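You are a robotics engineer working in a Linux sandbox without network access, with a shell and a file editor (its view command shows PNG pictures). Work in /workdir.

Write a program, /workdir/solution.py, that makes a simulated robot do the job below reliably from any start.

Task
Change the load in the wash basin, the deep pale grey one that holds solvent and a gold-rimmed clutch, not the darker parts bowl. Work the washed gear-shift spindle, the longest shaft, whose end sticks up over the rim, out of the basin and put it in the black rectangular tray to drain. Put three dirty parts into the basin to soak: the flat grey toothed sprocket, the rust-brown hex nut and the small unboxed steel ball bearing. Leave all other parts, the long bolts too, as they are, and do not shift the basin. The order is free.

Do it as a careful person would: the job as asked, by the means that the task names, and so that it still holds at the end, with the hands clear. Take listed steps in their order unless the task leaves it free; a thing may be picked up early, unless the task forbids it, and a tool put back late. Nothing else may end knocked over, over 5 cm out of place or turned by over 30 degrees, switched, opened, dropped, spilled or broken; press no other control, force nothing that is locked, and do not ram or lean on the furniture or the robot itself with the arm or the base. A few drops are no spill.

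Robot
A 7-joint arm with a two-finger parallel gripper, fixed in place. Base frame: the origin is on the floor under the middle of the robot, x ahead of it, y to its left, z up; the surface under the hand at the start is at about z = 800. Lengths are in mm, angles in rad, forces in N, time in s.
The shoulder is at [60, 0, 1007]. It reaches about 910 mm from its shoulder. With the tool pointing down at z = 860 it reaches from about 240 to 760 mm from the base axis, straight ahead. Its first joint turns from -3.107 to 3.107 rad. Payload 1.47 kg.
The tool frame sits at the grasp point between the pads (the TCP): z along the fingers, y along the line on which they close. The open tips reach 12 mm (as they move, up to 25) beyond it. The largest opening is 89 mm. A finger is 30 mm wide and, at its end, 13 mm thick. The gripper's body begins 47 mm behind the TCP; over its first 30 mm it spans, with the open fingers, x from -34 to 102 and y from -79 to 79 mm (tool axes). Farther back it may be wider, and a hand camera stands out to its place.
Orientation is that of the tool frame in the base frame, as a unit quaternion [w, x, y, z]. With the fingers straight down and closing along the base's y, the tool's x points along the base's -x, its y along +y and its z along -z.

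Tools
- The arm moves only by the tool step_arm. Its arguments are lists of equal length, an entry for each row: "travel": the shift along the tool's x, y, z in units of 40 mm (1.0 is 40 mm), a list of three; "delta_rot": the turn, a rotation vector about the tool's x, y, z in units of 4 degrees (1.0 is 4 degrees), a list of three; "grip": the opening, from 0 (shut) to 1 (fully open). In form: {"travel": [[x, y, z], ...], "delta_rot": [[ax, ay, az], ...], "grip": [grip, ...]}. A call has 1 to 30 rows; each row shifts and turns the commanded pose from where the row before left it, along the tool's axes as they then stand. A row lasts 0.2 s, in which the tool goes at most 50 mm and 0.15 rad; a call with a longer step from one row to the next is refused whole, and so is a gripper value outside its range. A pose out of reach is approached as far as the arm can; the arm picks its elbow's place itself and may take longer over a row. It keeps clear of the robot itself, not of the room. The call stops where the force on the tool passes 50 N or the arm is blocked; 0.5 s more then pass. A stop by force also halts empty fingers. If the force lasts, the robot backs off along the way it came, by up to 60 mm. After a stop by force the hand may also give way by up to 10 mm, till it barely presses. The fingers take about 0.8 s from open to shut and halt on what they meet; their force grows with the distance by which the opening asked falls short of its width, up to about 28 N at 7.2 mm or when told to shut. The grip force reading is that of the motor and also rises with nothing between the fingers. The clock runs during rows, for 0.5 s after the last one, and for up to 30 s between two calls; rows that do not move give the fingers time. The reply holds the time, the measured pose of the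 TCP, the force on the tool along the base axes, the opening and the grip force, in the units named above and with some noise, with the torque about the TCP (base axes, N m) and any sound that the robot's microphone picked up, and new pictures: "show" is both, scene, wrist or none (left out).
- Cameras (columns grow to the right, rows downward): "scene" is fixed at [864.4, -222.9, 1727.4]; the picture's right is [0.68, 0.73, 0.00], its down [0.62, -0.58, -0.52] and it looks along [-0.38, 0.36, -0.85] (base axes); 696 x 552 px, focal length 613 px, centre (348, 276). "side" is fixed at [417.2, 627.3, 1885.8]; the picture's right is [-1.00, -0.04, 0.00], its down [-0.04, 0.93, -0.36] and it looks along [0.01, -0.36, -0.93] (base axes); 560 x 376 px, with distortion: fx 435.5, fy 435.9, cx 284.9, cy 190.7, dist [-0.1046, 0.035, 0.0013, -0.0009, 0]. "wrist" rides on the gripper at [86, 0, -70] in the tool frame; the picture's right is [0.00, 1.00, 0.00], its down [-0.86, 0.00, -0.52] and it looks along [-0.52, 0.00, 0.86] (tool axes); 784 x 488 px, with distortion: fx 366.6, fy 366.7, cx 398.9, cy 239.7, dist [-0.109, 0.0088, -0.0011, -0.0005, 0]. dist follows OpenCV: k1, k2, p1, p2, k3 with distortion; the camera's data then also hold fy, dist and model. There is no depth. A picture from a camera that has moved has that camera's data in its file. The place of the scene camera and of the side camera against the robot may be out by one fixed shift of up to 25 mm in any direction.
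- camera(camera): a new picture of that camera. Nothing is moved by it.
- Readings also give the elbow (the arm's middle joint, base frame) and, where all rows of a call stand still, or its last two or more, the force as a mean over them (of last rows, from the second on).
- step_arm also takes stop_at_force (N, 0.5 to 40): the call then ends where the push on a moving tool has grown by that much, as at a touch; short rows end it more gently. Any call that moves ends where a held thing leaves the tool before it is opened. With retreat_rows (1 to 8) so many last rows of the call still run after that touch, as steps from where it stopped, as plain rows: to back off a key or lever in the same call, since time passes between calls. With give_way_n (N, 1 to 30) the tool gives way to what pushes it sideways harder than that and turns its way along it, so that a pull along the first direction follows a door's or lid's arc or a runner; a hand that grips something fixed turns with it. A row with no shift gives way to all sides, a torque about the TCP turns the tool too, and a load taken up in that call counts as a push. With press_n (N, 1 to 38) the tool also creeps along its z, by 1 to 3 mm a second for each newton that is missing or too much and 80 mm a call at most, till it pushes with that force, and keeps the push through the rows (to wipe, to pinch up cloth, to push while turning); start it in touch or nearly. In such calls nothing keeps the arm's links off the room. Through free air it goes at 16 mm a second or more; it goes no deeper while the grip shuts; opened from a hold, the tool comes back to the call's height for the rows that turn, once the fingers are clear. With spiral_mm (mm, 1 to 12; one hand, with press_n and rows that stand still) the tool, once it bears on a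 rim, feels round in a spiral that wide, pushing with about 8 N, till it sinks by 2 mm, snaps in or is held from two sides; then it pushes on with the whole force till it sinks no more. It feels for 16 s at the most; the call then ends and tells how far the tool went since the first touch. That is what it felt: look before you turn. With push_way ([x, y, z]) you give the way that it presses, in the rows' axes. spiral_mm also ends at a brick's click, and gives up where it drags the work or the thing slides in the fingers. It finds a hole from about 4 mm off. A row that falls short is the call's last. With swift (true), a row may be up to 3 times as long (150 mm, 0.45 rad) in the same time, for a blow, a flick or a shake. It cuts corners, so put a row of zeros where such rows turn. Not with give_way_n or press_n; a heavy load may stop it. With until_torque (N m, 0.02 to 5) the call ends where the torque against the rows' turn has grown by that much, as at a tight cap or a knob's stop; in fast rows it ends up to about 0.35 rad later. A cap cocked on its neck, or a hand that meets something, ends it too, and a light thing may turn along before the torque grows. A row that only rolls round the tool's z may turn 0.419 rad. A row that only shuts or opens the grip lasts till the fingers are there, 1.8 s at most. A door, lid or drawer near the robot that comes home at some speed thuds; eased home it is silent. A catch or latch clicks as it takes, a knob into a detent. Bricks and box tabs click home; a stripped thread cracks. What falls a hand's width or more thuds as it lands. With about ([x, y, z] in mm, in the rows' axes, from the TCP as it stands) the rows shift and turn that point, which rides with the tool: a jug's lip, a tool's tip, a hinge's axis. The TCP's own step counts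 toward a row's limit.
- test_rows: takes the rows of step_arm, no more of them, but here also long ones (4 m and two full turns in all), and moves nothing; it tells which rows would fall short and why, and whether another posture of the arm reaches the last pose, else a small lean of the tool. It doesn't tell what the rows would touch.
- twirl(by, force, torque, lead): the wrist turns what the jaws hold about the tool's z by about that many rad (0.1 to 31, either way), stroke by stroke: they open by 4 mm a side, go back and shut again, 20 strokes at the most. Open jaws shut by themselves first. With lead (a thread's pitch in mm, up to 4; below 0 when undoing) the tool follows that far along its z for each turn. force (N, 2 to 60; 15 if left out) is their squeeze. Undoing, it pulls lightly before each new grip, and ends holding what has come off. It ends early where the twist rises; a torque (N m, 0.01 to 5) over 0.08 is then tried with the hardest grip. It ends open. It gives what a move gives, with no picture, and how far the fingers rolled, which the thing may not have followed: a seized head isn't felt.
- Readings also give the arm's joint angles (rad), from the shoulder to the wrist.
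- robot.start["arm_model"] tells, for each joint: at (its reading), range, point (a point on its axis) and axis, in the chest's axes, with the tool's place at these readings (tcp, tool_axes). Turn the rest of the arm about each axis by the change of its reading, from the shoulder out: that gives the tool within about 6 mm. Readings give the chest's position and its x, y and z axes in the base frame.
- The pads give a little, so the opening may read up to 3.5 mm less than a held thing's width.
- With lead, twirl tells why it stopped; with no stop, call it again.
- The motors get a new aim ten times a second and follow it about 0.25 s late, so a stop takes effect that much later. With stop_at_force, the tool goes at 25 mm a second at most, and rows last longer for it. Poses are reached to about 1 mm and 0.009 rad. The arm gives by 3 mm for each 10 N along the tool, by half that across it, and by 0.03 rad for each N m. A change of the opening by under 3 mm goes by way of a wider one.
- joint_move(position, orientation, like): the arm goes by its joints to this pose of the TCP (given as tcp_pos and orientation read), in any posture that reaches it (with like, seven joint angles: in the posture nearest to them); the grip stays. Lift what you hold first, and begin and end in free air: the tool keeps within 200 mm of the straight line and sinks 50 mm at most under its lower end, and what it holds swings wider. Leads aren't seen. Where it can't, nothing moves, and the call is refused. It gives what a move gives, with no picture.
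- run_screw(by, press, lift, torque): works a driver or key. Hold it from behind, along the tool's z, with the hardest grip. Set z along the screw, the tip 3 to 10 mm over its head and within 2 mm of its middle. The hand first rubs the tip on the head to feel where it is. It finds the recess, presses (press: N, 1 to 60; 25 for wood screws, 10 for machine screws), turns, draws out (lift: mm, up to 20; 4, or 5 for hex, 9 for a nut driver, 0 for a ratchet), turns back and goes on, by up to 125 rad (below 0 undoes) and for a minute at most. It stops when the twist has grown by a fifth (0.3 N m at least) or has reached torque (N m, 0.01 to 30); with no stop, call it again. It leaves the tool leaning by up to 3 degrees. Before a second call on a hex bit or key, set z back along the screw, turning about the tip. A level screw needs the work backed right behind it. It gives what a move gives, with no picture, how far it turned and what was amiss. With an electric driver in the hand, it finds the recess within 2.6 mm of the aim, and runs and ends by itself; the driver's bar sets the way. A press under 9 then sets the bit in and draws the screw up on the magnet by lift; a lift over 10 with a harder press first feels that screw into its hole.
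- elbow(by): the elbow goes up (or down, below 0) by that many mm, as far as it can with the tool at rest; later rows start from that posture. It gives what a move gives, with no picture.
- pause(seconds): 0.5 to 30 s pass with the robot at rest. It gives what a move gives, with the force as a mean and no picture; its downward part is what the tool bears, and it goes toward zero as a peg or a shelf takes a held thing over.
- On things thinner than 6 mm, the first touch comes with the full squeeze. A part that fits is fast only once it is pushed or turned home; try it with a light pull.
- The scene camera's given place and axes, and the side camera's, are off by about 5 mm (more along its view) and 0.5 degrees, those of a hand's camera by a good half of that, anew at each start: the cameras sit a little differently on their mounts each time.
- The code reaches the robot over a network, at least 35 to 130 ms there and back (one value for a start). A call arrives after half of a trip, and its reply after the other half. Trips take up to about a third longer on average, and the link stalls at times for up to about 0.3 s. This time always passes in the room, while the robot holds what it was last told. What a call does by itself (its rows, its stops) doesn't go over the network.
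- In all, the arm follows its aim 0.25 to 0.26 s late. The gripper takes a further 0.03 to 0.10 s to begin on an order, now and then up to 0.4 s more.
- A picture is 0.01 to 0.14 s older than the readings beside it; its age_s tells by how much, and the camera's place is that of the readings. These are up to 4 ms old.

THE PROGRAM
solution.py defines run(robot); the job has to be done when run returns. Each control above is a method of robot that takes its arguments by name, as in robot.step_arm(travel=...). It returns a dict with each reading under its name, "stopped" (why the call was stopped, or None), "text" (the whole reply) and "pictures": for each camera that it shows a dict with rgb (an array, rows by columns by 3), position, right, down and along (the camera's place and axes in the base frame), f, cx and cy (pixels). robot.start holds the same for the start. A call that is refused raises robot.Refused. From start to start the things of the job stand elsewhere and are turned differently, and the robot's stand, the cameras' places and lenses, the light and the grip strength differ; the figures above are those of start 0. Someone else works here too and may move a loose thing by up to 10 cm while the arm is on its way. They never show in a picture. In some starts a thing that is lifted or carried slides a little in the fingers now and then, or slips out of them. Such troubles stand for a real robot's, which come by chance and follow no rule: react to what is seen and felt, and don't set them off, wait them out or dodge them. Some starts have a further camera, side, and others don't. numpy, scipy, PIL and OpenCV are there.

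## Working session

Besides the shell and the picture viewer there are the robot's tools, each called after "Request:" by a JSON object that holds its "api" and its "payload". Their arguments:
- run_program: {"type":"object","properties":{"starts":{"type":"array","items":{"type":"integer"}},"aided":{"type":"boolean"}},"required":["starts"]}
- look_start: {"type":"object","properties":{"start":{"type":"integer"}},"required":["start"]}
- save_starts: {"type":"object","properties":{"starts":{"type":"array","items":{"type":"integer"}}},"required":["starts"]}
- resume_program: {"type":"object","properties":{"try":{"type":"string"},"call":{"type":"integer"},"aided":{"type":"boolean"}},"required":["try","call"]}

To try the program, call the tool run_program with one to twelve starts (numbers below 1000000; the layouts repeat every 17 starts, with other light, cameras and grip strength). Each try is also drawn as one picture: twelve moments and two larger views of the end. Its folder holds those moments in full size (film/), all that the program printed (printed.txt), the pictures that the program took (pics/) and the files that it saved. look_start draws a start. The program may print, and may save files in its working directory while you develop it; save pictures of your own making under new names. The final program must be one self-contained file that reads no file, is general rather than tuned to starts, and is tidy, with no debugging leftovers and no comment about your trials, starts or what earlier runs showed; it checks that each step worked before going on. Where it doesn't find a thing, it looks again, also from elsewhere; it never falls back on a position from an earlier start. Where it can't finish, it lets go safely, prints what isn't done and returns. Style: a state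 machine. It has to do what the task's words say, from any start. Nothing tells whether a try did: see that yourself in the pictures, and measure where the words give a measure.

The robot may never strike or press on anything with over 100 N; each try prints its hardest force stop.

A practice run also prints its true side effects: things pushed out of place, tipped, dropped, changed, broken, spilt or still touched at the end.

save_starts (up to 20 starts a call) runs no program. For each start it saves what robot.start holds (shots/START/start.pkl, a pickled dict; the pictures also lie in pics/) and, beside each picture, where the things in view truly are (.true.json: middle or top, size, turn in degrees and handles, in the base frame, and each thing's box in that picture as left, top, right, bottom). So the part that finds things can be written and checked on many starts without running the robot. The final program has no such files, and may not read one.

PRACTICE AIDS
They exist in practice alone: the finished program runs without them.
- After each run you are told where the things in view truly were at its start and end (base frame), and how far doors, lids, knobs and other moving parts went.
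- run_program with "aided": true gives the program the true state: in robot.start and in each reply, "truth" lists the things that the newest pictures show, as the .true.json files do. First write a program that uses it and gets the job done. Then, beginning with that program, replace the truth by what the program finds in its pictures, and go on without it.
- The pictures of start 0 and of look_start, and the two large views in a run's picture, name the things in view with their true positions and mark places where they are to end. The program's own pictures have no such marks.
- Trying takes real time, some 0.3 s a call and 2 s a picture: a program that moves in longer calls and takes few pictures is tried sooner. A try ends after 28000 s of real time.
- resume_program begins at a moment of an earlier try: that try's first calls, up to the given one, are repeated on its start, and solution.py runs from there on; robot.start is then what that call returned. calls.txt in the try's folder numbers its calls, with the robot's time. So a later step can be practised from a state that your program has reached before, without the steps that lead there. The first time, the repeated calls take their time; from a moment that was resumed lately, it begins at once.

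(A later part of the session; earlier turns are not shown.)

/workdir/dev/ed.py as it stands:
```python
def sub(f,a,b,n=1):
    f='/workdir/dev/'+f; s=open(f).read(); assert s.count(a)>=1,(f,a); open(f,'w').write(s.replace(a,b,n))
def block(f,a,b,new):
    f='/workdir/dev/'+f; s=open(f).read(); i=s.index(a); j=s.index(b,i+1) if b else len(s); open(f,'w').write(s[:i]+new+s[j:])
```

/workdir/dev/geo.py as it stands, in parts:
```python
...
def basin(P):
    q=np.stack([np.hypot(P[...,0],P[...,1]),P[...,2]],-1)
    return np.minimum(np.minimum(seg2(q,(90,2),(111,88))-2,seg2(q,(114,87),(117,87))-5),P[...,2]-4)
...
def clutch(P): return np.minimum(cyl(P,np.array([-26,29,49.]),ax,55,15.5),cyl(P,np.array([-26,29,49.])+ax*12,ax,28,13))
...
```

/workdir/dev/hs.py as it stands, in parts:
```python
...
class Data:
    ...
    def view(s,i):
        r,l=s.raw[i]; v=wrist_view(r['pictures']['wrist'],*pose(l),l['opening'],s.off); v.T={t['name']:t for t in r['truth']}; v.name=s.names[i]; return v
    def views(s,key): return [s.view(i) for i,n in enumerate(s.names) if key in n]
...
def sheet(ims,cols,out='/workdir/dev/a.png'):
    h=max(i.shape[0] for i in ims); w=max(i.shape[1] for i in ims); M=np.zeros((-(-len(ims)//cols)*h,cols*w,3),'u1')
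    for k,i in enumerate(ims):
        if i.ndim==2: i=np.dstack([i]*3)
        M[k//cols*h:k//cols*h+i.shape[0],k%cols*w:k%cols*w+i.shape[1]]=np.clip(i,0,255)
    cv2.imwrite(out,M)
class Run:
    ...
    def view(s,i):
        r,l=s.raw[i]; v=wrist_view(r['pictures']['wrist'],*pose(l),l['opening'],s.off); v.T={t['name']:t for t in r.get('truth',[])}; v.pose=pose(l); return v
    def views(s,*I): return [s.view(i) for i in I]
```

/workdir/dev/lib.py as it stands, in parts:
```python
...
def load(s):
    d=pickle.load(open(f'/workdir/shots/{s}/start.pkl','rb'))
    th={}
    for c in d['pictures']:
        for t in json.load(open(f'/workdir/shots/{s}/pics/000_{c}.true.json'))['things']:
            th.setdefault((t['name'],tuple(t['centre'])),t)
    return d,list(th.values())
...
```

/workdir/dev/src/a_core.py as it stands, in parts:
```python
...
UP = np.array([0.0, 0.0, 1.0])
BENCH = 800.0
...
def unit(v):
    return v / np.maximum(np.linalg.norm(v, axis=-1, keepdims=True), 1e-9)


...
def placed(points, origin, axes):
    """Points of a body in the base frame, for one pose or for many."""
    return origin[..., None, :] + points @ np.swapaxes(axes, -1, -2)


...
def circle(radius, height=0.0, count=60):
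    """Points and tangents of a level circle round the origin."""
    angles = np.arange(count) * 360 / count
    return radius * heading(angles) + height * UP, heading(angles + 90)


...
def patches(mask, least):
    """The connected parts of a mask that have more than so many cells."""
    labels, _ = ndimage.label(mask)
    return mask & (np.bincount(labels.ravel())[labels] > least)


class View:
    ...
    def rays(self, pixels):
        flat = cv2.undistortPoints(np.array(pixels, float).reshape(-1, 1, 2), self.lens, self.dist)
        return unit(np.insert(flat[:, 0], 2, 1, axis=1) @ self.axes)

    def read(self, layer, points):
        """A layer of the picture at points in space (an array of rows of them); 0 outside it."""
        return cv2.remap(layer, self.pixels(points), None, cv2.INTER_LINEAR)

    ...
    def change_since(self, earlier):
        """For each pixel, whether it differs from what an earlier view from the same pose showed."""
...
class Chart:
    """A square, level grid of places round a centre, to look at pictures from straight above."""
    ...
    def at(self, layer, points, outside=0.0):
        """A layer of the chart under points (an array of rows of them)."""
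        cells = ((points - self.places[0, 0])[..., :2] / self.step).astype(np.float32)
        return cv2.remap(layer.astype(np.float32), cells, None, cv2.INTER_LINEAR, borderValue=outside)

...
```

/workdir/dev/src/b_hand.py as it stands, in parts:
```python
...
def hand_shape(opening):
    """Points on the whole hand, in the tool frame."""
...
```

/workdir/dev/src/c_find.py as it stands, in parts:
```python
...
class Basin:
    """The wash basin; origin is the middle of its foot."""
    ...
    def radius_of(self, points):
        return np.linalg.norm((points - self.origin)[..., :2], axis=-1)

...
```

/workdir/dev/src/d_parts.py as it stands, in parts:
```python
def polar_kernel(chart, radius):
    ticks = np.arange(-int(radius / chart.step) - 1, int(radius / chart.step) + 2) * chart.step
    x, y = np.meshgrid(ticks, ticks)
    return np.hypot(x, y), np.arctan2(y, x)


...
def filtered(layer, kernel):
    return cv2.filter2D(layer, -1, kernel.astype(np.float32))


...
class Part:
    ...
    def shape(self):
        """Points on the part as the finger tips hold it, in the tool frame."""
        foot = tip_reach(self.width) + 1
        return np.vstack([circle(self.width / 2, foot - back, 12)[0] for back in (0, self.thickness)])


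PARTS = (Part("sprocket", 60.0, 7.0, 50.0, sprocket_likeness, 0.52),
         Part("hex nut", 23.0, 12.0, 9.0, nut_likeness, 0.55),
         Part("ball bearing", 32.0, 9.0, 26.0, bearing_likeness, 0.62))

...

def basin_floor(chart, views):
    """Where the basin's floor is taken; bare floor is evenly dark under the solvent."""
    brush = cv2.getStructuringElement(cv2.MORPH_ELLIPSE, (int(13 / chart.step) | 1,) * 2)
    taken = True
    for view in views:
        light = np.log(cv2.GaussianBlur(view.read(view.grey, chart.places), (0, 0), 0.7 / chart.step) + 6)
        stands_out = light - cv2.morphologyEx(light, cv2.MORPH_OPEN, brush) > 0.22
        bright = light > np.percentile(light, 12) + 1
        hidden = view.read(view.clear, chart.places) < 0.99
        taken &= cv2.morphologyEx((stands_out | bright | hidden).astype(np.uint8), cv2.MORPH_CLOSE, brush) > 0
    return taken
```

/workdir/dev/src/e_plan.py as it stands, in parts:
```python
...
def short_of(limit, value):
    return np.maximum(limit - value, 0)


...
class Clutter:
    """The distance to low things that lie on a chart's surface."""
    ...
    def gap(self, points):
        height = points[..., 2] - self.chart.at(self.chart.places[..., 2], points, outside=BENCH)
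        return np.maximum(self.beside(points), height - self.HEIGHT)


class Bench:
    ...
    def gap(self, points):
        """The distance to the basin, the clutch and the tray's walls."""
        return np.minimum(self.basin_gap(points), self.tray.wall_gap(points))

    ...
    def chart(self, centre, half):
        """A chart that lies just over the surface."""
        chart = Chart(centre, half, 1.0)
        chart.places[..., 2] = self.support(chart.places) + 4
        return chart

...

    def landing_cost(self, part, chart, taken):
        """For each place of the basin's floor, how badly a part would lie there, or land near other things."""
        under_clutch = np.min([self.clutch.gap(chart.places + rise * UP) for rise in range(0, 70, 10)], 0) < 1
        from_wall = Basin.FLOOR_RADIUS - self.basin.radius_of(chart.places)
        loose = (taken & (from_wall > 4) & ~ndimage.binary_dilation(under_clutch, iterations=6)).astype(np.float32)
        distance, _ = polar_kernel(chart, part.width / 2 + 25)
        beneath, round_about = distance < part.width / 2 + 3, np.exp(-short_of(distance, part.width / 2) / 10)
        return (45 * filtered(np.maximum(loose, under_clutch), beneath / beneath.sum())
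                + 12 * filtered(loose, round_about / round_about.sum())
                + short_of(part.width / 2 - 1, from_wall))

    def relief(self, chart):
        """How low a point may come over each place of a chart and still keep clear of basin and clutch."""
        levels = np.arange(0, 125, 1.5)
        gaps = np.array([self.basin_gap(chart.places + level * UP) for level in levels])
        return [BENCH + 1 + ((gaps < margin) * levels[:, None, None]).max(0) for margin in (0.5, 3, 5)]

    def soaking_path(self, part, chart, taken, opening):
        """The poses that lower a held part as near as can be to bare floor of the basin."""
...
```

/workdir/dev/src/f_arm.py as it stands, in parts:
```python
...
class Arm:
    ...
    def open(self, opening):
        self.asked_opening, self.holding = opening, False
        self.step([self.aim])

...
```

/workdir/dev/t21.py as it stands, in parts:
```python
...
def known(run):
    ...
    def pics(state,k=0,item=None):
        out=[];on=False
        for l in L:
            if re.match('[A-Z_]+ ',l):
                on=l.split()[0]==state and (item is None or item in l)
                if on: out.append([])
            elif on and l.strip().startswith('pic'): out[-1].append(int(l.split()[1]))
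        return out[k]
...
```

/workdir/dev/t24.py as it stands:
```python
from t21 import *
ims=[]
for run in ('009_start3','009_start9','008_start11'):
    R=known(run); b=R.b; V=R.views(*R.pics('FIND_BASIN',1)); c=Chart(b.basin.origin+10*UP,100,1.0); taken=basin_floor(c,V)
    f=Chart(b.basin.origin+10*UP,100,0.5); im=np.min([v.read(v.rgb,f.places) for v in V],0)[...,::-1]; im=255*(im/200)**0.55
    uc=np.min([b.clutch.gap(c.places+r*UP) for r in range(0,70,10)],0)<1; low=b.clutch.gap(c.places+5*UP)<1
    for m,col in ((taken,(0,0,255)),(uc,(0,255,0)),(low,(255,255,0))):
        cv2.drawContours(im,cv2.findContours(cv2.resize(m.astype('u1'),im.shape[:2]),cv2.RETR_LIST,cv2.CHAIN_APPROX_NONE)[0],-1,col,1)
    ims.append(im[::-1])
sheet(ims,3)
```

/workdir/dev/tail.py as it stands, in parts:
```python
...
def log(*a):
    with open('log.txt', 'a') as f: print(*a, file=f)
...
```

```bash
cd /workdir/runs; grep -n -A28 "^LIFT_SPINDLE" 009_start8/log.txt | cut -c1-250; grep -n -B12 "^LIFT_SPINDLE" 009_start8/log.txt | cut -c1-250
```

```text
78:LIFT_SPINDLE 99.2 spindle
79-      . 43 step28g6 100.7 [862.1, 288.8, 896.0] F [-1.5, 0.0, -2.0] op 15.3 j3 0.288 stopped in row 5: the force on the tool changed by as much as was aske
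80-          err [ 1.31 -0.14 -0.57] [-0.82  0.31 -0.6 ]
81-      . 44 step2 101.8 [862.3, 289.0, 896.1] F [0.1, 0.4, -0.4] op 15.3 j3 0.286 
82-          err [4.51 0.06 1.53] [-1.1   0.45 -0.75]
83-      . 45 step28g6 108.0 [840.5, 286.9, 986.5] F [0.4, -1.0, -2.8] op 15.3 j3 0.105 
84-          err [ 1.71  0.91 -0.3 ] [-1.66  0.61 -0.49]
85-LAY_SPINDLE 108.0 spindle
86-      . 46 step25 113.7 [483.2, 469.4, 980.0] F [0.1, 0.2, -2.3] op 15.3 j3 0.55 
87-      pic 13
88-        TRUE gear-shift spindle [523.0, 430.0, 956.0] 114.0 146
89-tray shown 0.41896555
90-      . 48 step26g6 119.7 [487.4, 469.7, 850.8] F [-0.2, 0.2, -2.0] op 15.3 j3 0.265 
91-          err [  5.91   1.31 -11.15] [-1.18 -0.89 -0.68]
92-      . 49 step15g2 121.3 [487.5, 470.2, 846.3] F [0.5, -0.2, -1.2] op 15.3 j3 0.253 stopped in row 5: the force on the tool changed by as much as was aske
93-          err [ 6.01  1.81 -0.03] [-1.33 -0.93 -0.71]
94-      . 50 step1 122.3 [487.7, 470.5, 847.2] F [0.7, 0.0, 1.8] op 34.1 j3 0.25  mean force: [-0.03, -0.13, 1.05]
95-          err [6.21 2.11 0.87] [-1.46 -0.87 -0.66]
96-      . 51 step6 124.1 [472.7, 448.9, 896.5] F [-1.2, -0.2, 0.3] op 34.1 j3 0.445 
97-CHECK_SPINDLE 124.1 spindle
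98-      . 52 step15 127.7 [379.4, 387.7, 1057.4] F [-0.2, 0.0, 0.6] op 88.6 j3 0.62 
99-      . 53 jm 129.1 [378.4, 384.2, 1059.2] F [0.6, 0.2, 0.3] op 88.6 j3 0.113 
100-          err [-0.22  0.25 -0.58] [0.78, -0.312, 0.113, 2.316, -0.091, 0.578, 0.222]
101-      pic 14
102-        TRUE gear-shift spindle [534.0, 432.0, 817.0] 110.0 171
103-        TRUE front sprocket [451.0, 354.0, 816.0] -178.0 2
104-        TRUE rusty nut [445.0, 270.0, 821.0] -178.0 2
105-      . 55 step6 131.6 [489.5, 390.8, 1076.4] F [-0.7, -0.3, -0.5] op 88.6 j3 0.024 
106-      . 56 jm 132.4 [490.5, 390.6, 1076.8] F [0.9, -0.4, -0.3] op 88.6 j3 0.024 
66-GRASP_SPINDLE 63.1 spindle
67-    spindle_grasp [10.8] [860.27 288.99 895.47] [ 0.49  0.45 -0.75] 8.21305879208791
68-    tray_berth [2.8] [481.49 468.39 849.95] [ 0.34  0.52 -0.78] (array([ 17.75,  24.79, 113.9 , -43.8 ]), 1.6805667730014886)
69-      . 38 step10 92.7 [826.3, 257.2, 948.1] F [0.6, -0.7, 0.1] op 30.5 j3 0.337 
70-      . 39 jm 93.5 [826.2, 256.9, 948.1] F [0.3, 0.3, 0.1] op 30.5 j3 0.337 
71-          err [ 0.19 -0.5   0.4 ] [0.072, 0.876, 0.337, 1.134, 0.183, 0.52, -0.785]
72-      pic 12
73-spindle shown 0.47707889687117866
74-      . 41 step18g4 98.0 [860.3, 288.6, 894.8] F [0.0, 0.0, 0.4] op 30.5 j3 0.29 
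75-          err [ 0.03 -0.39 -0.67] [-0.22 -0.07  0.07]
76-      . 42 step1 99.2 [860.2, 288.5, 895.5] F [-0.2, -0.3, 0.8] op 15.3 j3 0.29  mean force: [0.13, -0.13, -0.21]
77-          err [-0.07 -0.49  0.03] [-0.22 -0.07  0.07]
78:LIFT_SPINDLE 99.2 spindle
```

```bash
cd /workdir/runs; awk '/^CHOOSE.*hex/{p=1} p' 009_start9/log.txt | grep -v "err \[" | grep -v " jm " | cut -c1-230 | head -150
```

```text
CHOOSE 225.7 hex nut
    part_leads [7.6] [array([440.73, 265.06, 813.  ]), array([ 336.93, -557.74,  813.  ]), array([ 296.88, -573.08,  813.  ]), array([ 271.88, -496.08,  813.  ])] 
FIND_PART 225.7 hex nut
      . 106 step18 238.8 [378.6, 387.3, 1059.1] F [0.7, 0.4, -0.1] op 88.4 j3 0.293 
      pic 30
      . 109 step6 241.9 [490.4, 393.0, 1076.9] F [-0.8, 0.0, 0.0] op 88.4 j3 0.019 
      pic 31
      . 112 step6 244.6 [471.1, 284.3, 1058.2] F [-0.5, -0.8, 0.3] op 88.4 j3 -0.065 
      pic 32
    refit [2.2] [492.74 397.85 808.73] [492.88 398.05 808.9 ] [-0.03  0.04  1.  ] 0.68
      . 115 step6 249.5 [405.4, 302.7, 974.1] F [-0.2, -0.3, 0.2] op 88.4 j3 0.082 
      pic 33
      . 118 step6 252.2 [462.9, 219.2, 975.6] F [0.9, 0.3, 0.7] op 88.4 j3 -0.042 
      pic 34
    locate_part [0.3] (np.float32(1.0167959), array([443.73, 269.06, 824.38])) 
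GRASP_PART 253.2 hex nut
    part_grasp [0.9] 34.0 [443.1  269.94 836.7 ] [ 0.03 -0.04 -1.  ] [-0.09  1.   -0.04]
    soaking_path [8.9] (array([-57.01, -47.88,  36.42]), array([ 2.44, -2.09, 21.07]), 5.6, np.float64(5.4), [5.6, 7.2, 9.8, 10.0, 13.5, 13.5])
      . 121 step14 267.4 [441.3, 273.0, 907.1] F [-1.4, 0.2, 0.8] op 34.4 j3 0.035 
      pic 35
      . 124 step13g3 271.6 [442.5, 270.6, 843.5] F [-0.3, -1.3, -0.3] op 34.4 j3 0.035 
      . 125 step9g2.5 274.0 [443.5, 270.3, 834.6] F [1.0, 0.1, 1.3] op 34.4 j3 0.035 stopped in row 9: the force on the tool changed by as much as was aske
      . 126 step1 274.8 [443.5, 270.3, 834.7] F [0.1, 0.5, 1.3] op 34.4 j3 0.035 
      . 127 step1 275.9 [443.5, 270.3, 835.0] F [-0.2, -0.2, 0.8] op 23.0 j3 0.035  mean force: [0.36, -0.15, 0.84]
CARRY_PART 275.9 hex nut
    way_off [0.0] [ 0.    0.   98.34]
      . 128 step6 277.8 [442.8, 269.7, 937.8] F [0.0, 0.5, -0.4] op 0.0 j3 0.049 
FIND_PART 277.8 hex nut
      . 129 step14 282.0 [378.4, 388.1, 1060.6] F [0.4, 0.7, 0.1] op 88.9 j3 0.286 
      pic 36
        TRUE rusty nut [390.0, 277.0, 820.0] 1.0 178
      . 132 step6 285.1 [490.4, 393.6, 1076.5] F [0.6, 0.1, -0.1] op 88.9 j3 0.035 
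      pic 37
      . 135 step6 287.8 [474.6, 284.1, 1059.6] F [-0.6, 0.6, 0.2] op 88.9 j3 -0.054 
      pic 38
    refit [2.1] [492.88 398.05 808.9 ] [492.98 398.37 809.4 ] [-0.04  0.04  1.  ] 0.67
      . 138 step6 292.6 [378.0, 314.3, 966.9] F [0.0, 0.5, 0.3] op 88.9 j3 0.164 
      pic 39
      . 141 step6 295.3 [454.4, 256.7, 979.5] F [0.1, 0.5, 0.4] op 88.9 j3 -0.023 
      pic 40
    locate_part [1.1] (np.float32(1.0003264), array([388.9 , 277.3 , 826.79])) 
FIND_PART 296.2 hex nut
      . 144 step10 300.0 [378.0, 385.8, 1058.1] F [0.7, -0.8, 0.2] op 88.9 j3 0.192 
      pic 41
      . 147 step6 302.9 [490.7, 393.5, 1076.2] F [-0.1, 0.5, 0.5] op 88.9 j3 -0.009 
      pic 42
      . 150 step6 305.6 [473.0, 283.8, 1058.5] F [0.3, 0.2, 0.0] op 88.9 j3 -0.091 
      pic 43
    refit [2.3] [492.98 398.37 809.4 ] [492.97 398.44 809.28] [-0.04  0.04  1.  ] 0.66
      . 153 step10 311.4 [379.9, 290.8, 978.2] F [0.5, -0.4, -0.9] op 88.9 j3 0.052 
      pic 44
      . 156 step6 314.1 [417.1, 203.2, 963.7] F [-0.3, 0.0, 0.1] op 88.9 j3 -0.155 
      pic 45
    locate_part [1.1] (np.float32(0.9708495), array([388.77, 276.34, 825.11])) 
GRASP_PART 315.1 hex nut
    part_grasp [0.6] 30.0 [389.91 273.45 838.7 ] [-0.22  0.4  -0.89] [-0.45  0.77  0.46]
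    soaking_path [7.4] (array([-57.01, -47.88,  36.42]), array([ 2.44, -2.09, 21.07]), 5.6, np.float64(5.4), [5.6, 7.2, 9.8, 10.0, 13.5, 13.5])
      . 159 step14 328.4 [404.5, 245.8, 902.7] F [0.4, 0.1, 0.0] op 30.2 j3 -0.354 
      pic 46
      . 162 step13g3 331.9 [396.4, 261.3, 868.0] F [-0.2, -1.0, 1.0] op 30.2 j3 -0.323 stopped in row 10: the force on the tool changed by as much as was ask
      . 163 step3 333.1 [405.3, 244.1, 902.1] F [0.2, -1.1, -0.1] op 30.2 j3 -0.344 
FIND_PART 333.1 hex nut
      . 164 step15 336.6 [378.2, 385.7, 1059.8] F [0.2, -0.2, 0.7] op 88.5 j3 0.326 
      pic 47
        TRUE rusty nut [387.0, 277.0, 820.0] 0.0 178
      . 167 step6 339.6 [489.9, 393.3, 1076.2] F [-0.3, 0.3, -0.3] op 88.5 j3 0.002 
      pic 48
      . 170 step6 342.3 [473.4, 282.7, 1058.8] F [-0.1, 0.3, -1.4] op 88.5 j3 -0.084 
      pic 49
    refit [2.1] [492.97 398.44 809.28] [491.27 397.41 809.56] [-0.03  0.04  1.  ] 0.67
      . 173 step10 347.9 [349.7, 309.6, 973.8] F [-0.7, 0.0, 0.7] op 88.5 j3 0.126 
      pic 50
      . 176 step6 350.6 [415.9, 232.4, 974.6] F [-0.1, -0.5, -0.7] op 88.5 j3 -0.087 
      pic 51
    locate_part [1.0] (np.float32(0.9814628), array([385.94, 275.88, 824.39])) 
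GRASP_PART 351.5 hex nut
    part_grasp [0.9] 34.0 [387.37 277.   838.32] [ 0.29 -0.04 -0.96] [0.96 0.02 0.29]
    soaking_path [9.6] (array([-57.01, -47.88,  36.42]), array([ 2.44, -2.09, 21.07]), 5.6, np.float64(5.4), [5.6, 7.2, 9.8, 10.0, 13.5, 13.5])
      . 179 step10 366.6 [366.2, 280.5, 904.7] F [0.1, -1.1, -0.5] op 33.9 j3 0.321 
      pic 52
      . 182 step13g3 370.6 [385.5, 277.9, 845.2] F [1.2, 0.0, 0.3] op 33.9 j3 0.323 
      . 183 step9g2.5 373.0 [389.3, 276.7, 833.4] F [1.0, -0.4, 0.1] op 33.9 j3 0.316 
      . 184 step1 373.8 [389.2, 277.1, 834.4] F [-0.7, 0.2, 0.6] op 33.9 j3 0.316 
      . 185 step1 375.0 [389.1, 276.0, 834.5] F [-0.4, 0.4, 0.1] op 22.5 j3 0.316  mean force: [-0.23, 0.36, 0.24]
CARRY_PART 375.0 hex nut
    way_off [0.0] [  0.     0.   102.84]
      . 186 step6 376.7 [388.2, 276.3, 944.4] F [0.6, -0.7, -0.6] op 22.5 j3 0.3 
      . 187 step18 381.1 [742.0, 201.9, 950.6] F [-0.1, 0.5, 0.4] op 22.5 j3 0.183 
      pic 53
        TRUE rusty nut [735.0, 197.0, 927.0] 40.0 171
basin shown 0.3728428
RELEASE_PART 382.0 hex nut
      . 190 step22g3 386.8 [745.8, 205.1, 877.5] F [-0.3, 1.0, -0.1] op 22.5 j3 0.18 stopped in row 20: the force on the tool changed by as much as was ask
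      . 191 step2 387.8 [745.2, 204.4, 881.5] F [1.5, 1.2, -0.2] op 22.5 j3 0.182 
      . 192 step1 388.8 [745.1, 204.4, 881.5] F [-1.0, -0.1, -0.5] op 29.0 j3 0.182  mean force: [0.07, 0.47, -0.17]
      . 193 step10 391.5 [740.6, 201.9, 949.5] F [-0.1, 0.2, 0.4] op 29.0 j3 0.18 
CHECK_PART 391.5 hex nut
      . 194 step10 394.7 [698.8, 307.5, 996.1] F [-0.4, -0.2, -0.1] op 88.6 j3 0.105 
      pic 54
        TRUE rusty nut [745.0, 204.0, 816.0] 28.0 140
      . 197 step6 397.5 [719.8, 213.9, 1002.3] F [-0.4, -0.4, -0.7] op 88.6 j3 0.016 
      pic 55
      . 200 step6 400.4 [776.2, 150.7, 999.1] F [-0.2, -0.1, 0.7] op 88.6 j3 0.021 
      pic 56
area 9195.687
CHOOSE 401.1 ball bearing
    part_leads [10.1] [array([223.54,  79.3 , 813.  ]), array([ 725.88, -121.08,  813.  ]), array([552.29, 128.19, 813.  ]), array([341.59, 504.41, 813.  ])] 
FIND_PART 401.1 ball bearing
      . 203 step22 417.0 [183.2, 116.1, 975.2] F [-0.2, -0.9, 0.3] op 88.6 j3 0.134 
      pic 57
      . 206 step6 419.9 [230.6, 27.3, 968.0] F [0.5, -0.1, 0.2] op 88.6 j3 -0.272 
      pic 58
    locate_part [0.5] (np.float32(0.82247204), array([222.04,  78.3 , 809.  ])) 
GRASP_PART 421.1 ball bearing
    part_grasp [0.9] 43.0 [219.25  78.51 825.81] [-0.17  0.01 -0.98] [ 0.98 -0.07 -0.17]
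    soaking_path [8.9] (array([48.86, 18.73, 69.65]), array([ 13.42, -26.36, -15.32]), 14.5, np.float64(8.0), [14.7, 14.5, 14.8, 14.8, 22.0, 21.8])
      . 209 step10 434.8 [230.8, 77.8, 893.5] F [-0.6, -0.4, -1.1] op 42.6 j3 0.241 
      pic 59
      . 212 step13g3 438.9 [220.2, 78.8, 832.9] F [-0.3, -0.3, -0.2] op 42.6 j3 0.288 
      . 213 step9g2.5 440.9 [219.1, 78.8, 826.1] F [-0.7, -0.5, 1.2] op 42.6 j3 0.293 stopped in row 7: the force on the tool changed by as much as was aske
      . 214 step1 441.8 [219.2, 78.8, 827.1] F [-0.7, 0.1, -0.1] op 42.6 j3 0.293 
      . 215 step1 443.4 [219.3, 78.8, 827.2] F [-0.8, -0.2, 0.0] op 31.5 j3 0.293  mean force: [0.1, -0.04, 0.26]
CARRY_PART 443.4 ball bearing
    way_off [0.0] [ 93.75  28.22 107.9 ]
      . 216 step8 445.5 [283.2, 96.3, 906.8] F [0.3, 0.7, 0.5] op 0.1 j3 0.265 stopped in row 8: the held thing left the tool; the commanded pose is 
FIND_PART 445.5 ball bearing
      . 217 step10 448.1 [179.9, 131.9, 971.2] F [0.0, -0.5, 0.6] op 88.9 j3 0.284 
      pic 60
        TRUE worn ball bearing [228.0, 79.0, 804.0] 76.0 0
      . 220 step6 451.2 [251.7, 63.8, 963.5] F [-0.3, 0.4, 0.0] op 88.9 j3 -0.243 
      pic 61
    locate_part [1.4] (np.float32(0.81394935), array([227.55,  78.19, 807.5 ])) 
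GRASP_PART 452.4 ball bearing
    part_grasp [0.6] 43.0 [225.84  78.33 825.  ] [-0.1   0.01 -0.99] [ 0.99 -0.09 -0.1 ]
    soaking_path [8.7] (array([48.86, 18.73, 69.65]), array([ 13.42, -26.36, -15.32]), 14.5, np.float64(8.0), [14.7, 14.5, 14.8, 14.8, 22.0, 21.8])
      . 223 step10 466.3 [232.4, 76.8, 893.3] F [0.3, 0.1, 0.2] op 42.7 j3 0.138 
      pic 62
      . 226 step13g3 470.4 [227.3, 79.5, 832.0] F [0.1, 0.4, 0.9] op 42.7 j3 0.176 
      . 227 step9g2.5 472.4 [226.3, 78.6, 825.4] F [-0.6, 0.5, 0.8] op 42.7 j3 0.178 stopped in row 7: the force on the tool changed by as much as was aske
      . 228 step1 473.2 [226.3, 78.6, 826.5] F [-0.6, 0.7, -0.1] op 42.7 j3 0.176 
      . 229 step1 474.6 [226.3, 78.7, 826.5] F [-0.4, 0.2, -0.5] op 31.3 j3 0.176  mean force: [-0.11, -0.02, -0.09]
CARRY_PART 474.6 ball bearing
    way_off [0.0] [ 93.36  28.45 107.6 ]
      . 230 step8 476.8 [321.4, 105.7, 938.6] F [0.3, -1.4, -0.4] op 31.3 j3 0.154 
      . 231 step26 482.7 [839.5, 264.3, 957.9] F [-0.1, -0.3, 0.1] op 31.3 j3 0.152 
      pic 63
        TRUE worn ball bearing [853.0, 269.0, 942.0] 89.0 37
basin shown 0.4380377
RELEASE_PART 483.5 ball bearing
      . 234 step17g3 487.6 [841.2, 266.6, 891.5] F [-0.2, 0.3, -0.1] op 31.3 j3 0.141 
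```

```bash
cd /workdir/dev; cat > t25.py <<'EOF'
from t21 import *
R=known('009_start9')
a=R.pics('CHECK_PART',0); b=R.pics('CHECK_PART',1); print(a,b)
ims=[]
for i,j in zip(a,b):
    u,v=R.view(i),R.view(j); m=v.change_since(u)
    im=v.rgb[...,::-1].copy(); im[m]=im[m]*.5+[0,0,127]
    ims+= [cv2.resize(x,None,fx=.6,fy=.6) for x in (u.rgb[...,::-1],v.rgb[...,::-1],im)]
    print({k:(u.T[k]['centre'],v.T[k]['centre']) for k in u.T if k in v.T and np.abs(np.subtract(u.T[k]['centre'],v.T[k]['centre'])).max()>0})
sheet(ims,3)
EOF
python t25.py
```

```text
[27, 28, 29] [54, 55, 56]
{'gear-shift spindle': ([525.0, 430.0, 817.0], [524.0, 429.0, 817.0]), 'drain tray': ([493.0, 401.0, 833.0], [492.0, 400.0, 833.0]), 'rusty nut': ([445.0, 270.0, 821.0], [745.0, 204.0, 816.0])}
{'gear-shift spindle': ([525.0, 430.0, 817.0], [524.0, 429.0, 817.0]), 'drain tray': ([493.0, 401.0, 833.0], [492.0, 400.0, 833.0]), 'rusty nut': ([445.0, 270.0, 821.0], [745.0, 204.0, 816.0])}
{'gear-shift spindle': ([525.0, 430.0, 817.0], [524.0, 429.0, 817.0]), 'drain tray': ([493.0, 401.0, 833.0], [492.0, 400.0, 833.0]), 'rusty nut': ([445.0, 270.0, 821.0], [745.0, 204.0, 816.0])}
```

View /workdir/dev/a.png

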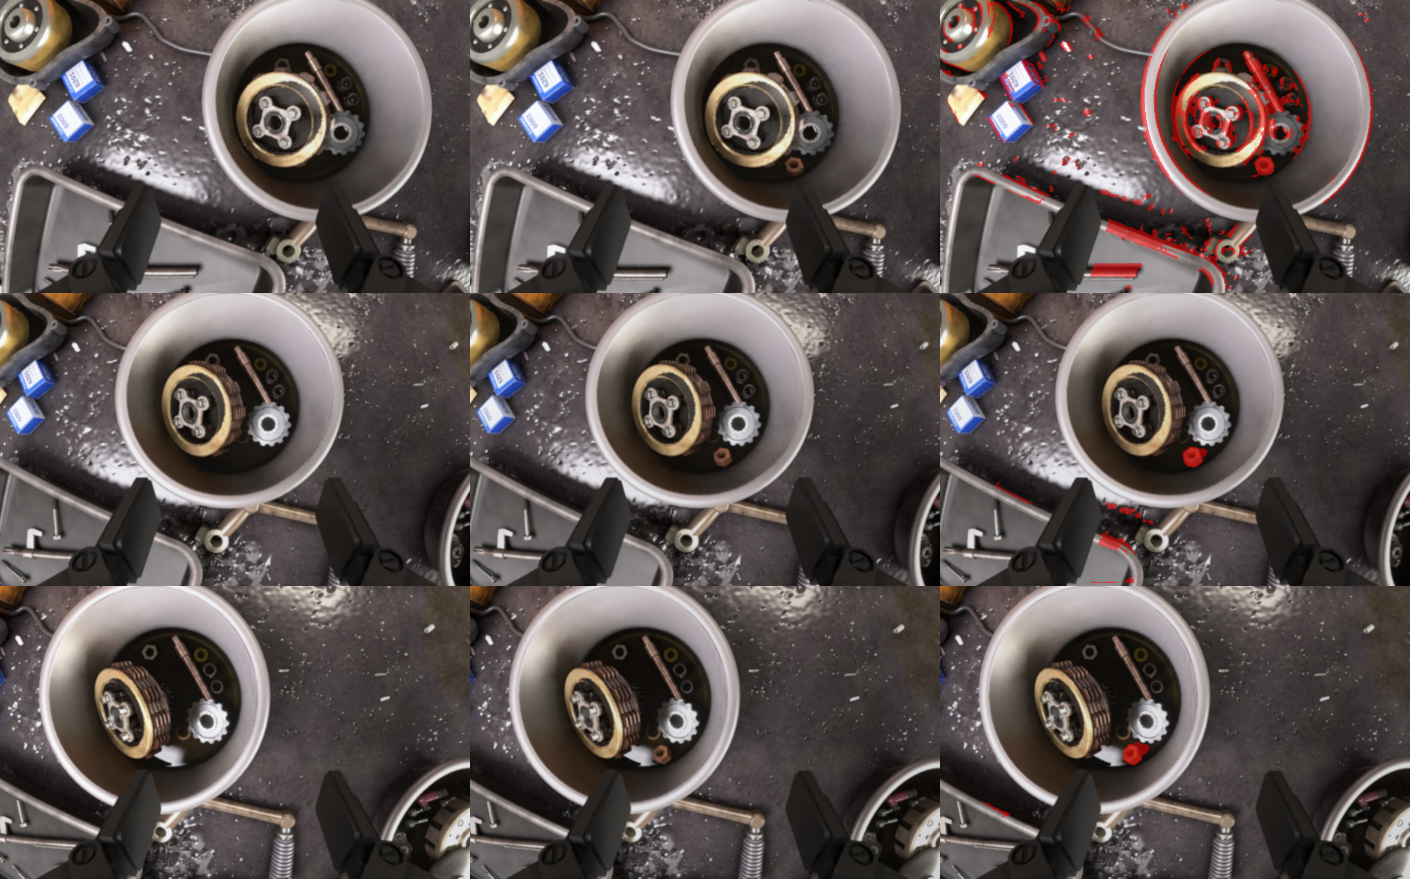

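```bash
cd /workdir/dev; cat > t26.py <<'EOF'
from t21 import *
for run in ('009_start9','009_start3','009_start8','009_start5'):
    R=known(run); seq=[R.pics('FIND_BASIN',1)]+[R.pics('CHECK_PART',k) for k in range(3)]
    for a,b in zip(seq,seq[1:]):
      out=[]
      for i,j in zip(a,b):
        e,s=R.view(i),R.view(j)
        v,u=np.indices(s.grey.shape); rays=s.rays(np.dstack([u,v])).reshape(s.rgb.shape); P=s.eye+rays*((BENCH+30-s.eye[2])/np.minimum(rays[...,2:],-.1))
        w=e.read(e.grey,P); sh,_=cv2.phaseCorrelate(w[:300],s.grey[:300],cv2.createHanningWindow((784,300),cv2.CV_32F))
        out.append((np.round(sh,1).tolist(),np.round(s.eye-e.eye,1).tolist(),R.raw[i][0]['pictures']['wrist'].get('age_s'),R.raw[j][0]['pictures']['wrist'].get('age_s')))
      print(run,out)
print(R.raw[3][0].keys(), R.raw[3][0]['pictures']['wrist'].keys())
EOF
python t26.py; grep -n -B4 "pic 27$" ../runs/009_start9/log.txt;  grep -n -B4 "pic 54$" ../runs/009_start9/log.txt
```

```text
009_start9 [([0.5, 0.7], [0.7, -0.7, -0.4], 0.11, 0.109), ([-0.4, 0.3], [-0.5, -0.4, -0.3], 0.139, 0.125), ([-0.3, -0.2], [0.5, 0.1, 0.5], 0.115, 0.138)]
009_start9 [([-3.6, 0.1], [0.0, 1.5, -0.1], 0.109, 0.14), ([-0.5, -0.5], [-0.2, 0.3, 0.8], 0.125, 0.113), ([0.4, 0.4], [-0.5, -0.3, 0.1], 0.138, 0.135)]
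009_start9 [([0.3, 0.4], [-0.1, -1.2, 0.8], 0.14, 0.125), ([0.9, 0.4], [-0.5, 0.1, 0.2], 0.113, 0.141), ([-0.4, -0.6], [0.2, 0.4, -0.9], 0.135, 0.123)]
009_start3 [([-0.3, -0.3], [0.5, -0.7, 0.0], 0.053, 0.024), ([0.4, 0.1], [-0.6, 1.4, -0.2], 0.039, 0.03), ([-0.1, -0.3], [0.7, 0.2, -0.6], 0.034, 0.032)]
009_start3 [([0.1, 0.3], [0.3, 0.0, 0.1], 0.024, 0.033), ([0.0, 0.1], [0.3, -0.8, 0.0], 0.03, 0.021), ([0.1, 0.3], [-0.5, 0.1, -0.2], 0.032, 0.043)]
009_start3 [([0.3, -0.2], [-0.5, 0.2, 0.5], 0.033, 0.051), ([-0.4, -0.2], [0.2, 0.5, -0.2], 0.021, 0.05), ([-0.2, 0.2], [-0.5, 0.0, 0.8], 0.043, 0.039)]
009_start8 [([0.2, 0.1], [0.6, -0.5, -0.1], 0.036, 0.049), ([0.1, 0.1], [-0.1, -0.2, 0.2], 0.056, 0.055), ([0.3, 0.5], [0.1, -1.3, 0.3], 0.026, 0.055)]
009_start8 [([-0.5, 0.2], [0.0, 0.2, 0.8], 0.049, 0.042), ([-0.5, -0.2], [0.0, 0.5, -0.8], 0.055, 0.033), ([-0.1, -0.1], [0.3, 1.1, -0.3], 0.055, 0.033)]
009_start8 [([0.4, -0.2], [-0.7, -0.6, -0.5], 0.042, 0.054), ([-0.1, 0.4], [-0.3, -0.6, 0.5], 0.033, 0.057), ([0.2, -0.1], [-1.0, 0.4, 0.5], 0.033, 0.03)]
009_start5 [([0.1, 0.1], [-0.1, -0.0, -0.4], 0.036, 0.05), ([-0.5, 0.0], [0.3, -1.5, 0.5], 0.036, 0.05), ([-0.0, 0.1], [-0.4, 0.2, 0.2], 0.028, 0.032)]
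009_start5 [([-0.2, -0.1], [-0.1, -0.9, -0.2], 0.05, 0.019), ([0.3, -0.3], [-0.8, -0.1, -0.6], 0.05, 0.019), ([0.0, -0.1], [-0.2, -0.5, -0.1], 0.032, 0.025)]
009_start5 [([0.4, -0.1], [0.1, 0.7, 0.8], 0.019, 0.034), ([-0.4, 0.1], [0.2, 0.6, 0.7], 0.019, 0.04), ([-0.0, -0.0], [0.0, 0.1, 1.1], 0.025, 0.023)]
dict_keys(['stopped', 'text', 'taken', 'truth', 'pictures']) dict_keys(['position', 'right', 'down', 'along', 'f', 'cx', 'cy', 'fy', 'dist', 'model', 'age_s', 'rgb'])
180-CHECK_PART 216.5 sprocket
181-      . 97 step10 219.5 [698.9, 308.8, 994.8] F [-0.6, 0.6, -0.1] op 88.4 j3 0.005 
182-      . 98 jm 220.3 [698.3, 308.4, 995.1] F [-0.4, -0.7, 0.6] op 88.4 j3 -0.045 
183-          err [-0.16 -0.07 -0.26] [0.499, 0.45, -0.045, 1.576, -0.089, 0.574, 0.195]
184:      pic 27
351-CHECK_PART 391.5 hex nut
352-      . 194 step10 394.7 [698.8, 307.5, 996.1] F [-0.4, -0.2, -0.1] op 88.6 j3 0.105 
353-      . 195 jm 395.6 [698.6, 308.9, 995.1] F [-0.6, -0.7, 0.1] op 88.6 j3 -0.028 
354-          err [ 0.14  0.43 -0.26] [0.485, 0.452, -0.028, 1.573, -0.101, 0.578, 0.201]
355:      pic 54
```

```bash
cd /workdir/dev; python t24.py; python - <<'EOF'
import json,glob
f=sorted(glob.glob('/workdir/shots/3/pics/*scene.true.json'))[0]
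T=json.load(open(f)); T=T if isinstance(T,list) else T.get('things',T)
b=[t for t in T if t['name']=='wash basin'][0]; print(b)
for t in T:
    c=t.get('centre')
    if c and (c[0]-b['centre'][0])**2+(c[1]-b['centre'][1])**2<110**2: print(t['name'],[c[0]-b['centre'][0],c[1]-b['centre'][1],c[2]],t.get('size'),t.get('yaw'),t.get('tilt'))
EOF
```

```text
{'name': 'wash basin', 'centre': [804.0, 206.0, 846.0], 'size': [243.0, 243.0, 92.0], 'yaw': 90.0, 'tilt': 0, 'foot_top_z': [800.0, 892.0], 'box': [163, 173, 295, 283]}
gear-shift spindle [38.0, -1.0, 847.0] [230.0, 49.0, 18.0] 50.0 114
wash basin [0.0, 0.0, 846.0] [243.0, 243.0, 92.0] 90.0 0
```

View /workdir/dev/a.png

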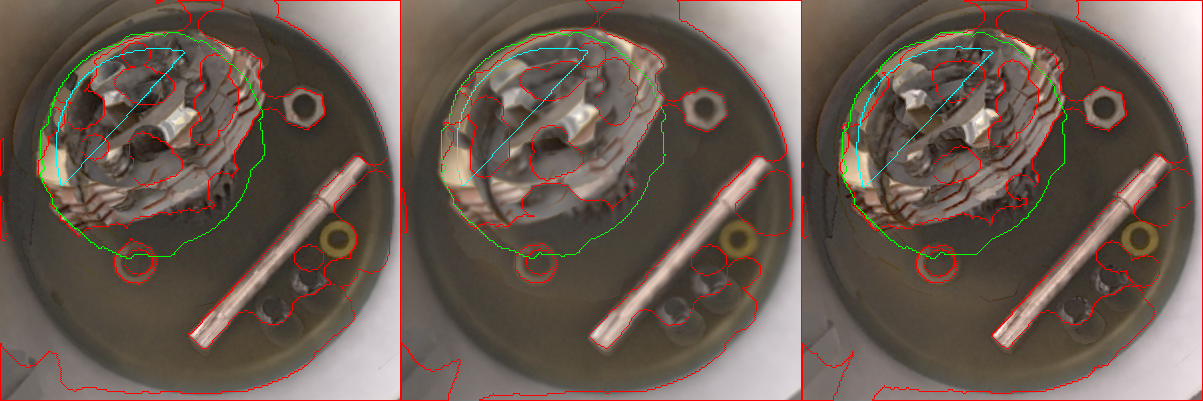

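```bash
cd /workdir/dev; cat > t27.py <<'EOF'
from t21 import *
ims=[]
for run,st,k in (('009_start3','FIND_BASIN',1),('009_start8','FIND_BASIN',1),('008_start11','CHECK_PART',0),('009_start5','FIND_BASIN',1),('009_start2','FIND_BASIN',1),('009_start6','CHECK_PART',1)):
    R=known(run); b=R.b; V=R.views(*R.pics(st,k)); c=Chart(b.basin.origin+10*UP,100,1.0)
    L=[np.log(cv2.GaussianBlur(v.read(v.grey,c.places),(0,0),0.7)+6) for v in V]
    m=np.min([l-np.percentile(l,12) for l in L],0)
    im=cv2.applyColorMap(np.clip(m*128,0,255).astype('u1'),cv2.COLORMAP_TURBO)
    ims.append(cv2.resize(im,None,fx=2,fy=2)[::-1])
sheet(ims,3)
EOF
python t27.py
```

```text
(no output)
```

View /workdir/dev/a.png

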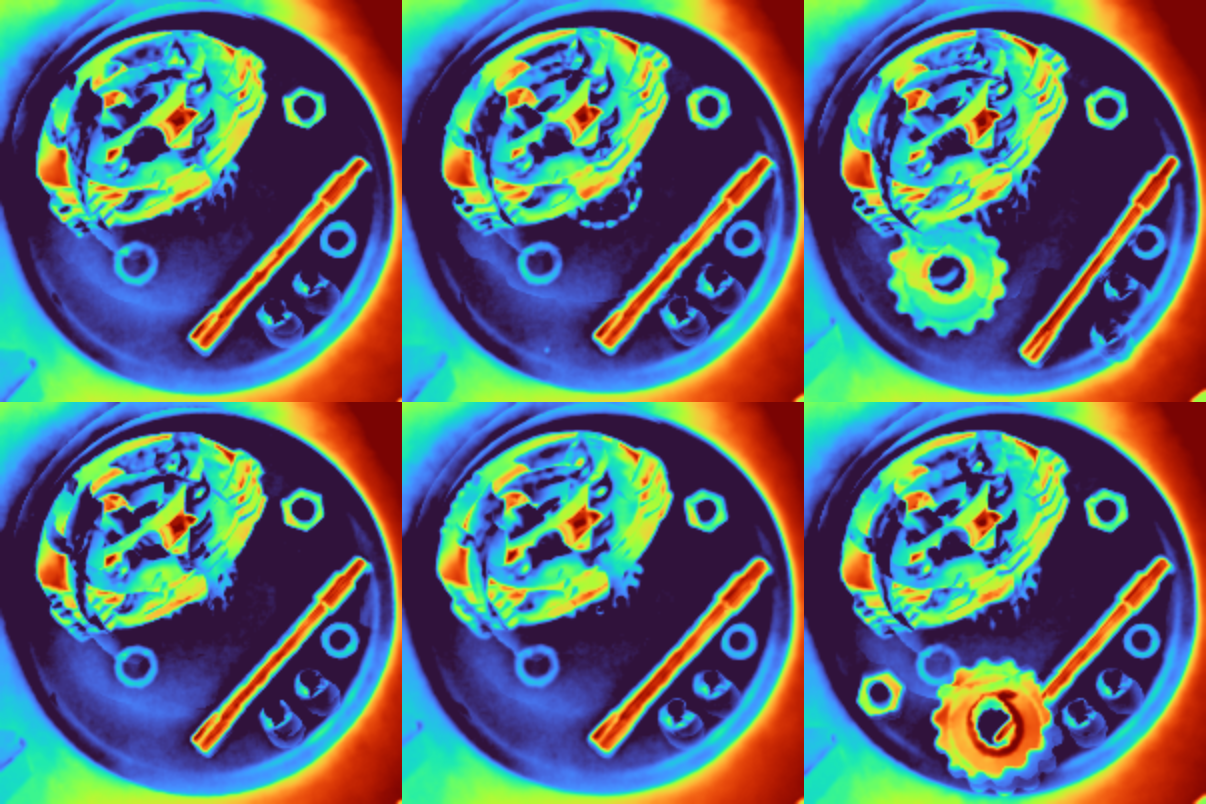

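```bash
cd /workdir/dev; cat ed.py; mkdir -p old/v2; cp src/* old/v2/; cat > p1.py <<'EOF'
from ed import *
block('src/d_parts.py','def basin_floor(','\0','''def basin_floor(chart, views):
    """How fully the basin's floor is taken (0 to 1). Under the solvent it is evenly dark, and thin things are faint."""
    brush = cv2.getStructuringElement(cv2.MORPH_ELLIPSE, (int(13 / chart.step) | 1,) * 2)
    taken = 1.0
    for view in views:
        light = np.log(cv2.GaussianBlur(view.read(view.grey, chart.places), (0, 0), 0.7 / chart.step) + 6)
        faint = light - cv2.morphologyEx(light, cv2.MORPH_OPEN, brush) > 0.22
        bright = (light > np.percentile(light, 12) + 0.8) | (view.read(view.clear, chart.places) < 0.99)
        taken = np.minimum(taken, cv2.morphologyEx(np.maximum(0.25 * faint, bright), cv2.MORPH_CLOSE, brush))
    return taken
''') if False else None
s=open('src/d_parts.py').read(); i=s.index('def basin_floor(')
open('src/d_parts.py','w').write(s[:i]+'''def basin_floor(chart, views):
    """How fully the basin's floor is taken (0 to 1): bare floor is dark, and thin things show faintly."""
    brush = cv2.getStructuringElement(cv2.MORPH_ELLIPSE, (int(13 / chart.step) | 1,) * 2)
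    taken = 1.0
    for view in views:
        light = np.log(cv2.GaussianBlur(view.read(view.grey, chart.places), (0, 0), 0.7 / chart.step) + 6)
        faint = light - cv2.morphologyEx(light, cv2.MORPH_OPEN, brush) > 0.22
        bright = (light > np.percentile(light, 12) + 0.8) | (view.read(view.clear, chart.places) < 0.99)
        taken = np.minimum(taken, cv2.morphologyEx(np.maximum(0.25 * faint, bright), cv2.MORPH_CLOSE, brush))
    return taken
''')
s=open('src/e_plan.py').read(); i=s.index('    def landing_cost('); j=s.index('    def relief(')
open('src/e_plan.py','w').write(s[:i]+'''    def landing_cost(self, part, chart, taken):
        """For each place over the basin's floor, how badly a part that is let go there would fall and lie."""
        radius = part.width / 2
        under_clutch = np.min([self.clutch.gap(chart.places + rise * UP) for rise in range(0, 70, 10)], 0) < 1
        from_wall = Basin.FLOOR_RADIUS - self.basin.radius_of(chart.places)
        loose = taken * ((from_wall > 4) & ~ndimage.binary_dilation(under_clutch, iterations=6))
        room = Clutter(chart, patches(loose > 0.5, 40)).distance - radius
        beneath = polar_kernel(chart, radius)[0] < radius
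        lying = (30 * filtered(loose, beneath / beneath.sum())
                 + np.minimum(short_of(2, room), 6) + 0.25 * short_of(14, room))
        slide = short_of(radius, from_wall)
        inward = unit((self.basin.origin - chart.places) * [1, 1, 0])
        return (chart.at(lying, chart.places + slide[..., None] * inward) + 0.2 * slide
                + 0.8 * short_of(radius + 1, Clutter(chart, under_clutch).distance))

'''+s[j:])
sub('src/d_parts.py','''         Part("hex nut", 23.0, 12.0, 9.0, nut_likeness, 0.55),
         Part("ball bearing", 32.0, 9.0, 26.0, bearing_likeness, 0.62))''','''         Part("ball bearing", 32.0, 9.0, 26.0, bearing_likeness, 0.62),
         Part("hex nut", 23.0, 12.0, 9.0, nut_likeness, 0.55))''')
EOF
python p1.py; cat > t28.py <<'EOF'
from t21 import *
ims=[]
for run,st,k,p in (('009_start3','FIND_BASIN',1,0),('009_start8','FIND_BASIN',1,0),('009_start5','FIND_BASIN',1,0),('008_start11','FIND_BASIN',1,0),('008_start11','CHECK_PART',0,1),('008_start11','CHECK_PART',0,2)):
    R=known(run); b=R.b; V=R.views(*R.pics(st,k)); c=Chart(b.basin.origin+10*UP,100,1.0); part=PARTS[p]
    taken=basin_floor(c,V); t=time.time(); path=b.soaking_path(part,c,taken,part.width+6); print(run,part.name,b.basin.origin,b.dbg,round(time.time()-t,1))
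    m=b.landing_cost(part,c,taken)
    im=cv2.applyColorMap(np.clip(m*10,0,255).astype('u1'),cv2.COLORMAP_TURBO)*(1-0.7*taken[...,None]); im=cv2.resize(im.astype('u1'),None,fx=2,fy=2)
    for P,col in ((placed(hand_shape(part.width+6)[:72],*path[-1]),(0,255,255)),(placed(part.shape(),*path[-1]),(255,255,255))):
        for q in P: cv2.circle(im,tuple((2*(q-c.places[0,0])[:2]).round().astype(int)),2,col,-1)
    ims.append(im[::-1])
sheet(ims,3)
EOF
python t28.py
```

```text
def sub(f,a,b,n=1):
    f='/workdir/dev/'+f; s=open(f).read(); assert s.count(a)>=1,(f,a); open(f,'w').write(s.replace(a,b,n))
def block(f,a,b,new):
    f='/workdir/dev/'+f; s=open(f).read(); i=s.index(a); j=s.index(b,i+1) if b else len(s); open(f,'w').write(s[:i]+new+s[j:])
009_start3 sprocket [804.27 205.64 800.  ] (array([-38.01, -58.96,  69.21]), array([-5.46, -4.69, 31.64]), 14.9, np.float64(6.0), [14.9, 15.4, 23.9, 23.8, 29.0, 28.9]) 7.9
009_start8 sprocket [804.09 254.57 800.  ] (array([-38.95, -59.94,  74.96]), array([-4.11, -7.2 , 21.93]), 14.8, np.float64(7.2), [14.8, 15.4, 23.9, 24.0, 30.1, 30.3]) 8.1
009_start5 sprocket [804.48 155.29 800.  ] (array([-37.52, -59.  ,  66.91]), array([-6.21, -3.11, 53.31]), 13.6, np.float64(6.3), [13.6, 13.7, 23.8, 23.9, 23.8, 23.8]) 8.4
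008_start11 sprocket [853.61 204.58 800.  ] (array([-39.11, -59.3 ,  75.44]), array([ -2.07, -14.2 ,  25.77]), 15.5, np.float64(7.2), [15.5, 15.6, 24.3, 24.3, 33.1, 33.2]) 8.1
008_start11 ball bearing [853.61 204.58 800.  ] (array([ 18.88, -31.78,  65.57]), array([  3.82, -27.03, -67.32]), 12.5, np.float64(7.1), [14.1, 13.9, 12.6, 12.5, 15.3, 15.6]) 8.6
008_start11 hex nut [853.61 204.58 800.  ] (array([-77.98, -16.37,  60.72]), array([ 3.09, -6.67, -1.44]), 8.9, np.float64(6.2), [12.0, 12.2, 12.1, 12.2, 8.9, 9.0]) 8.9
```

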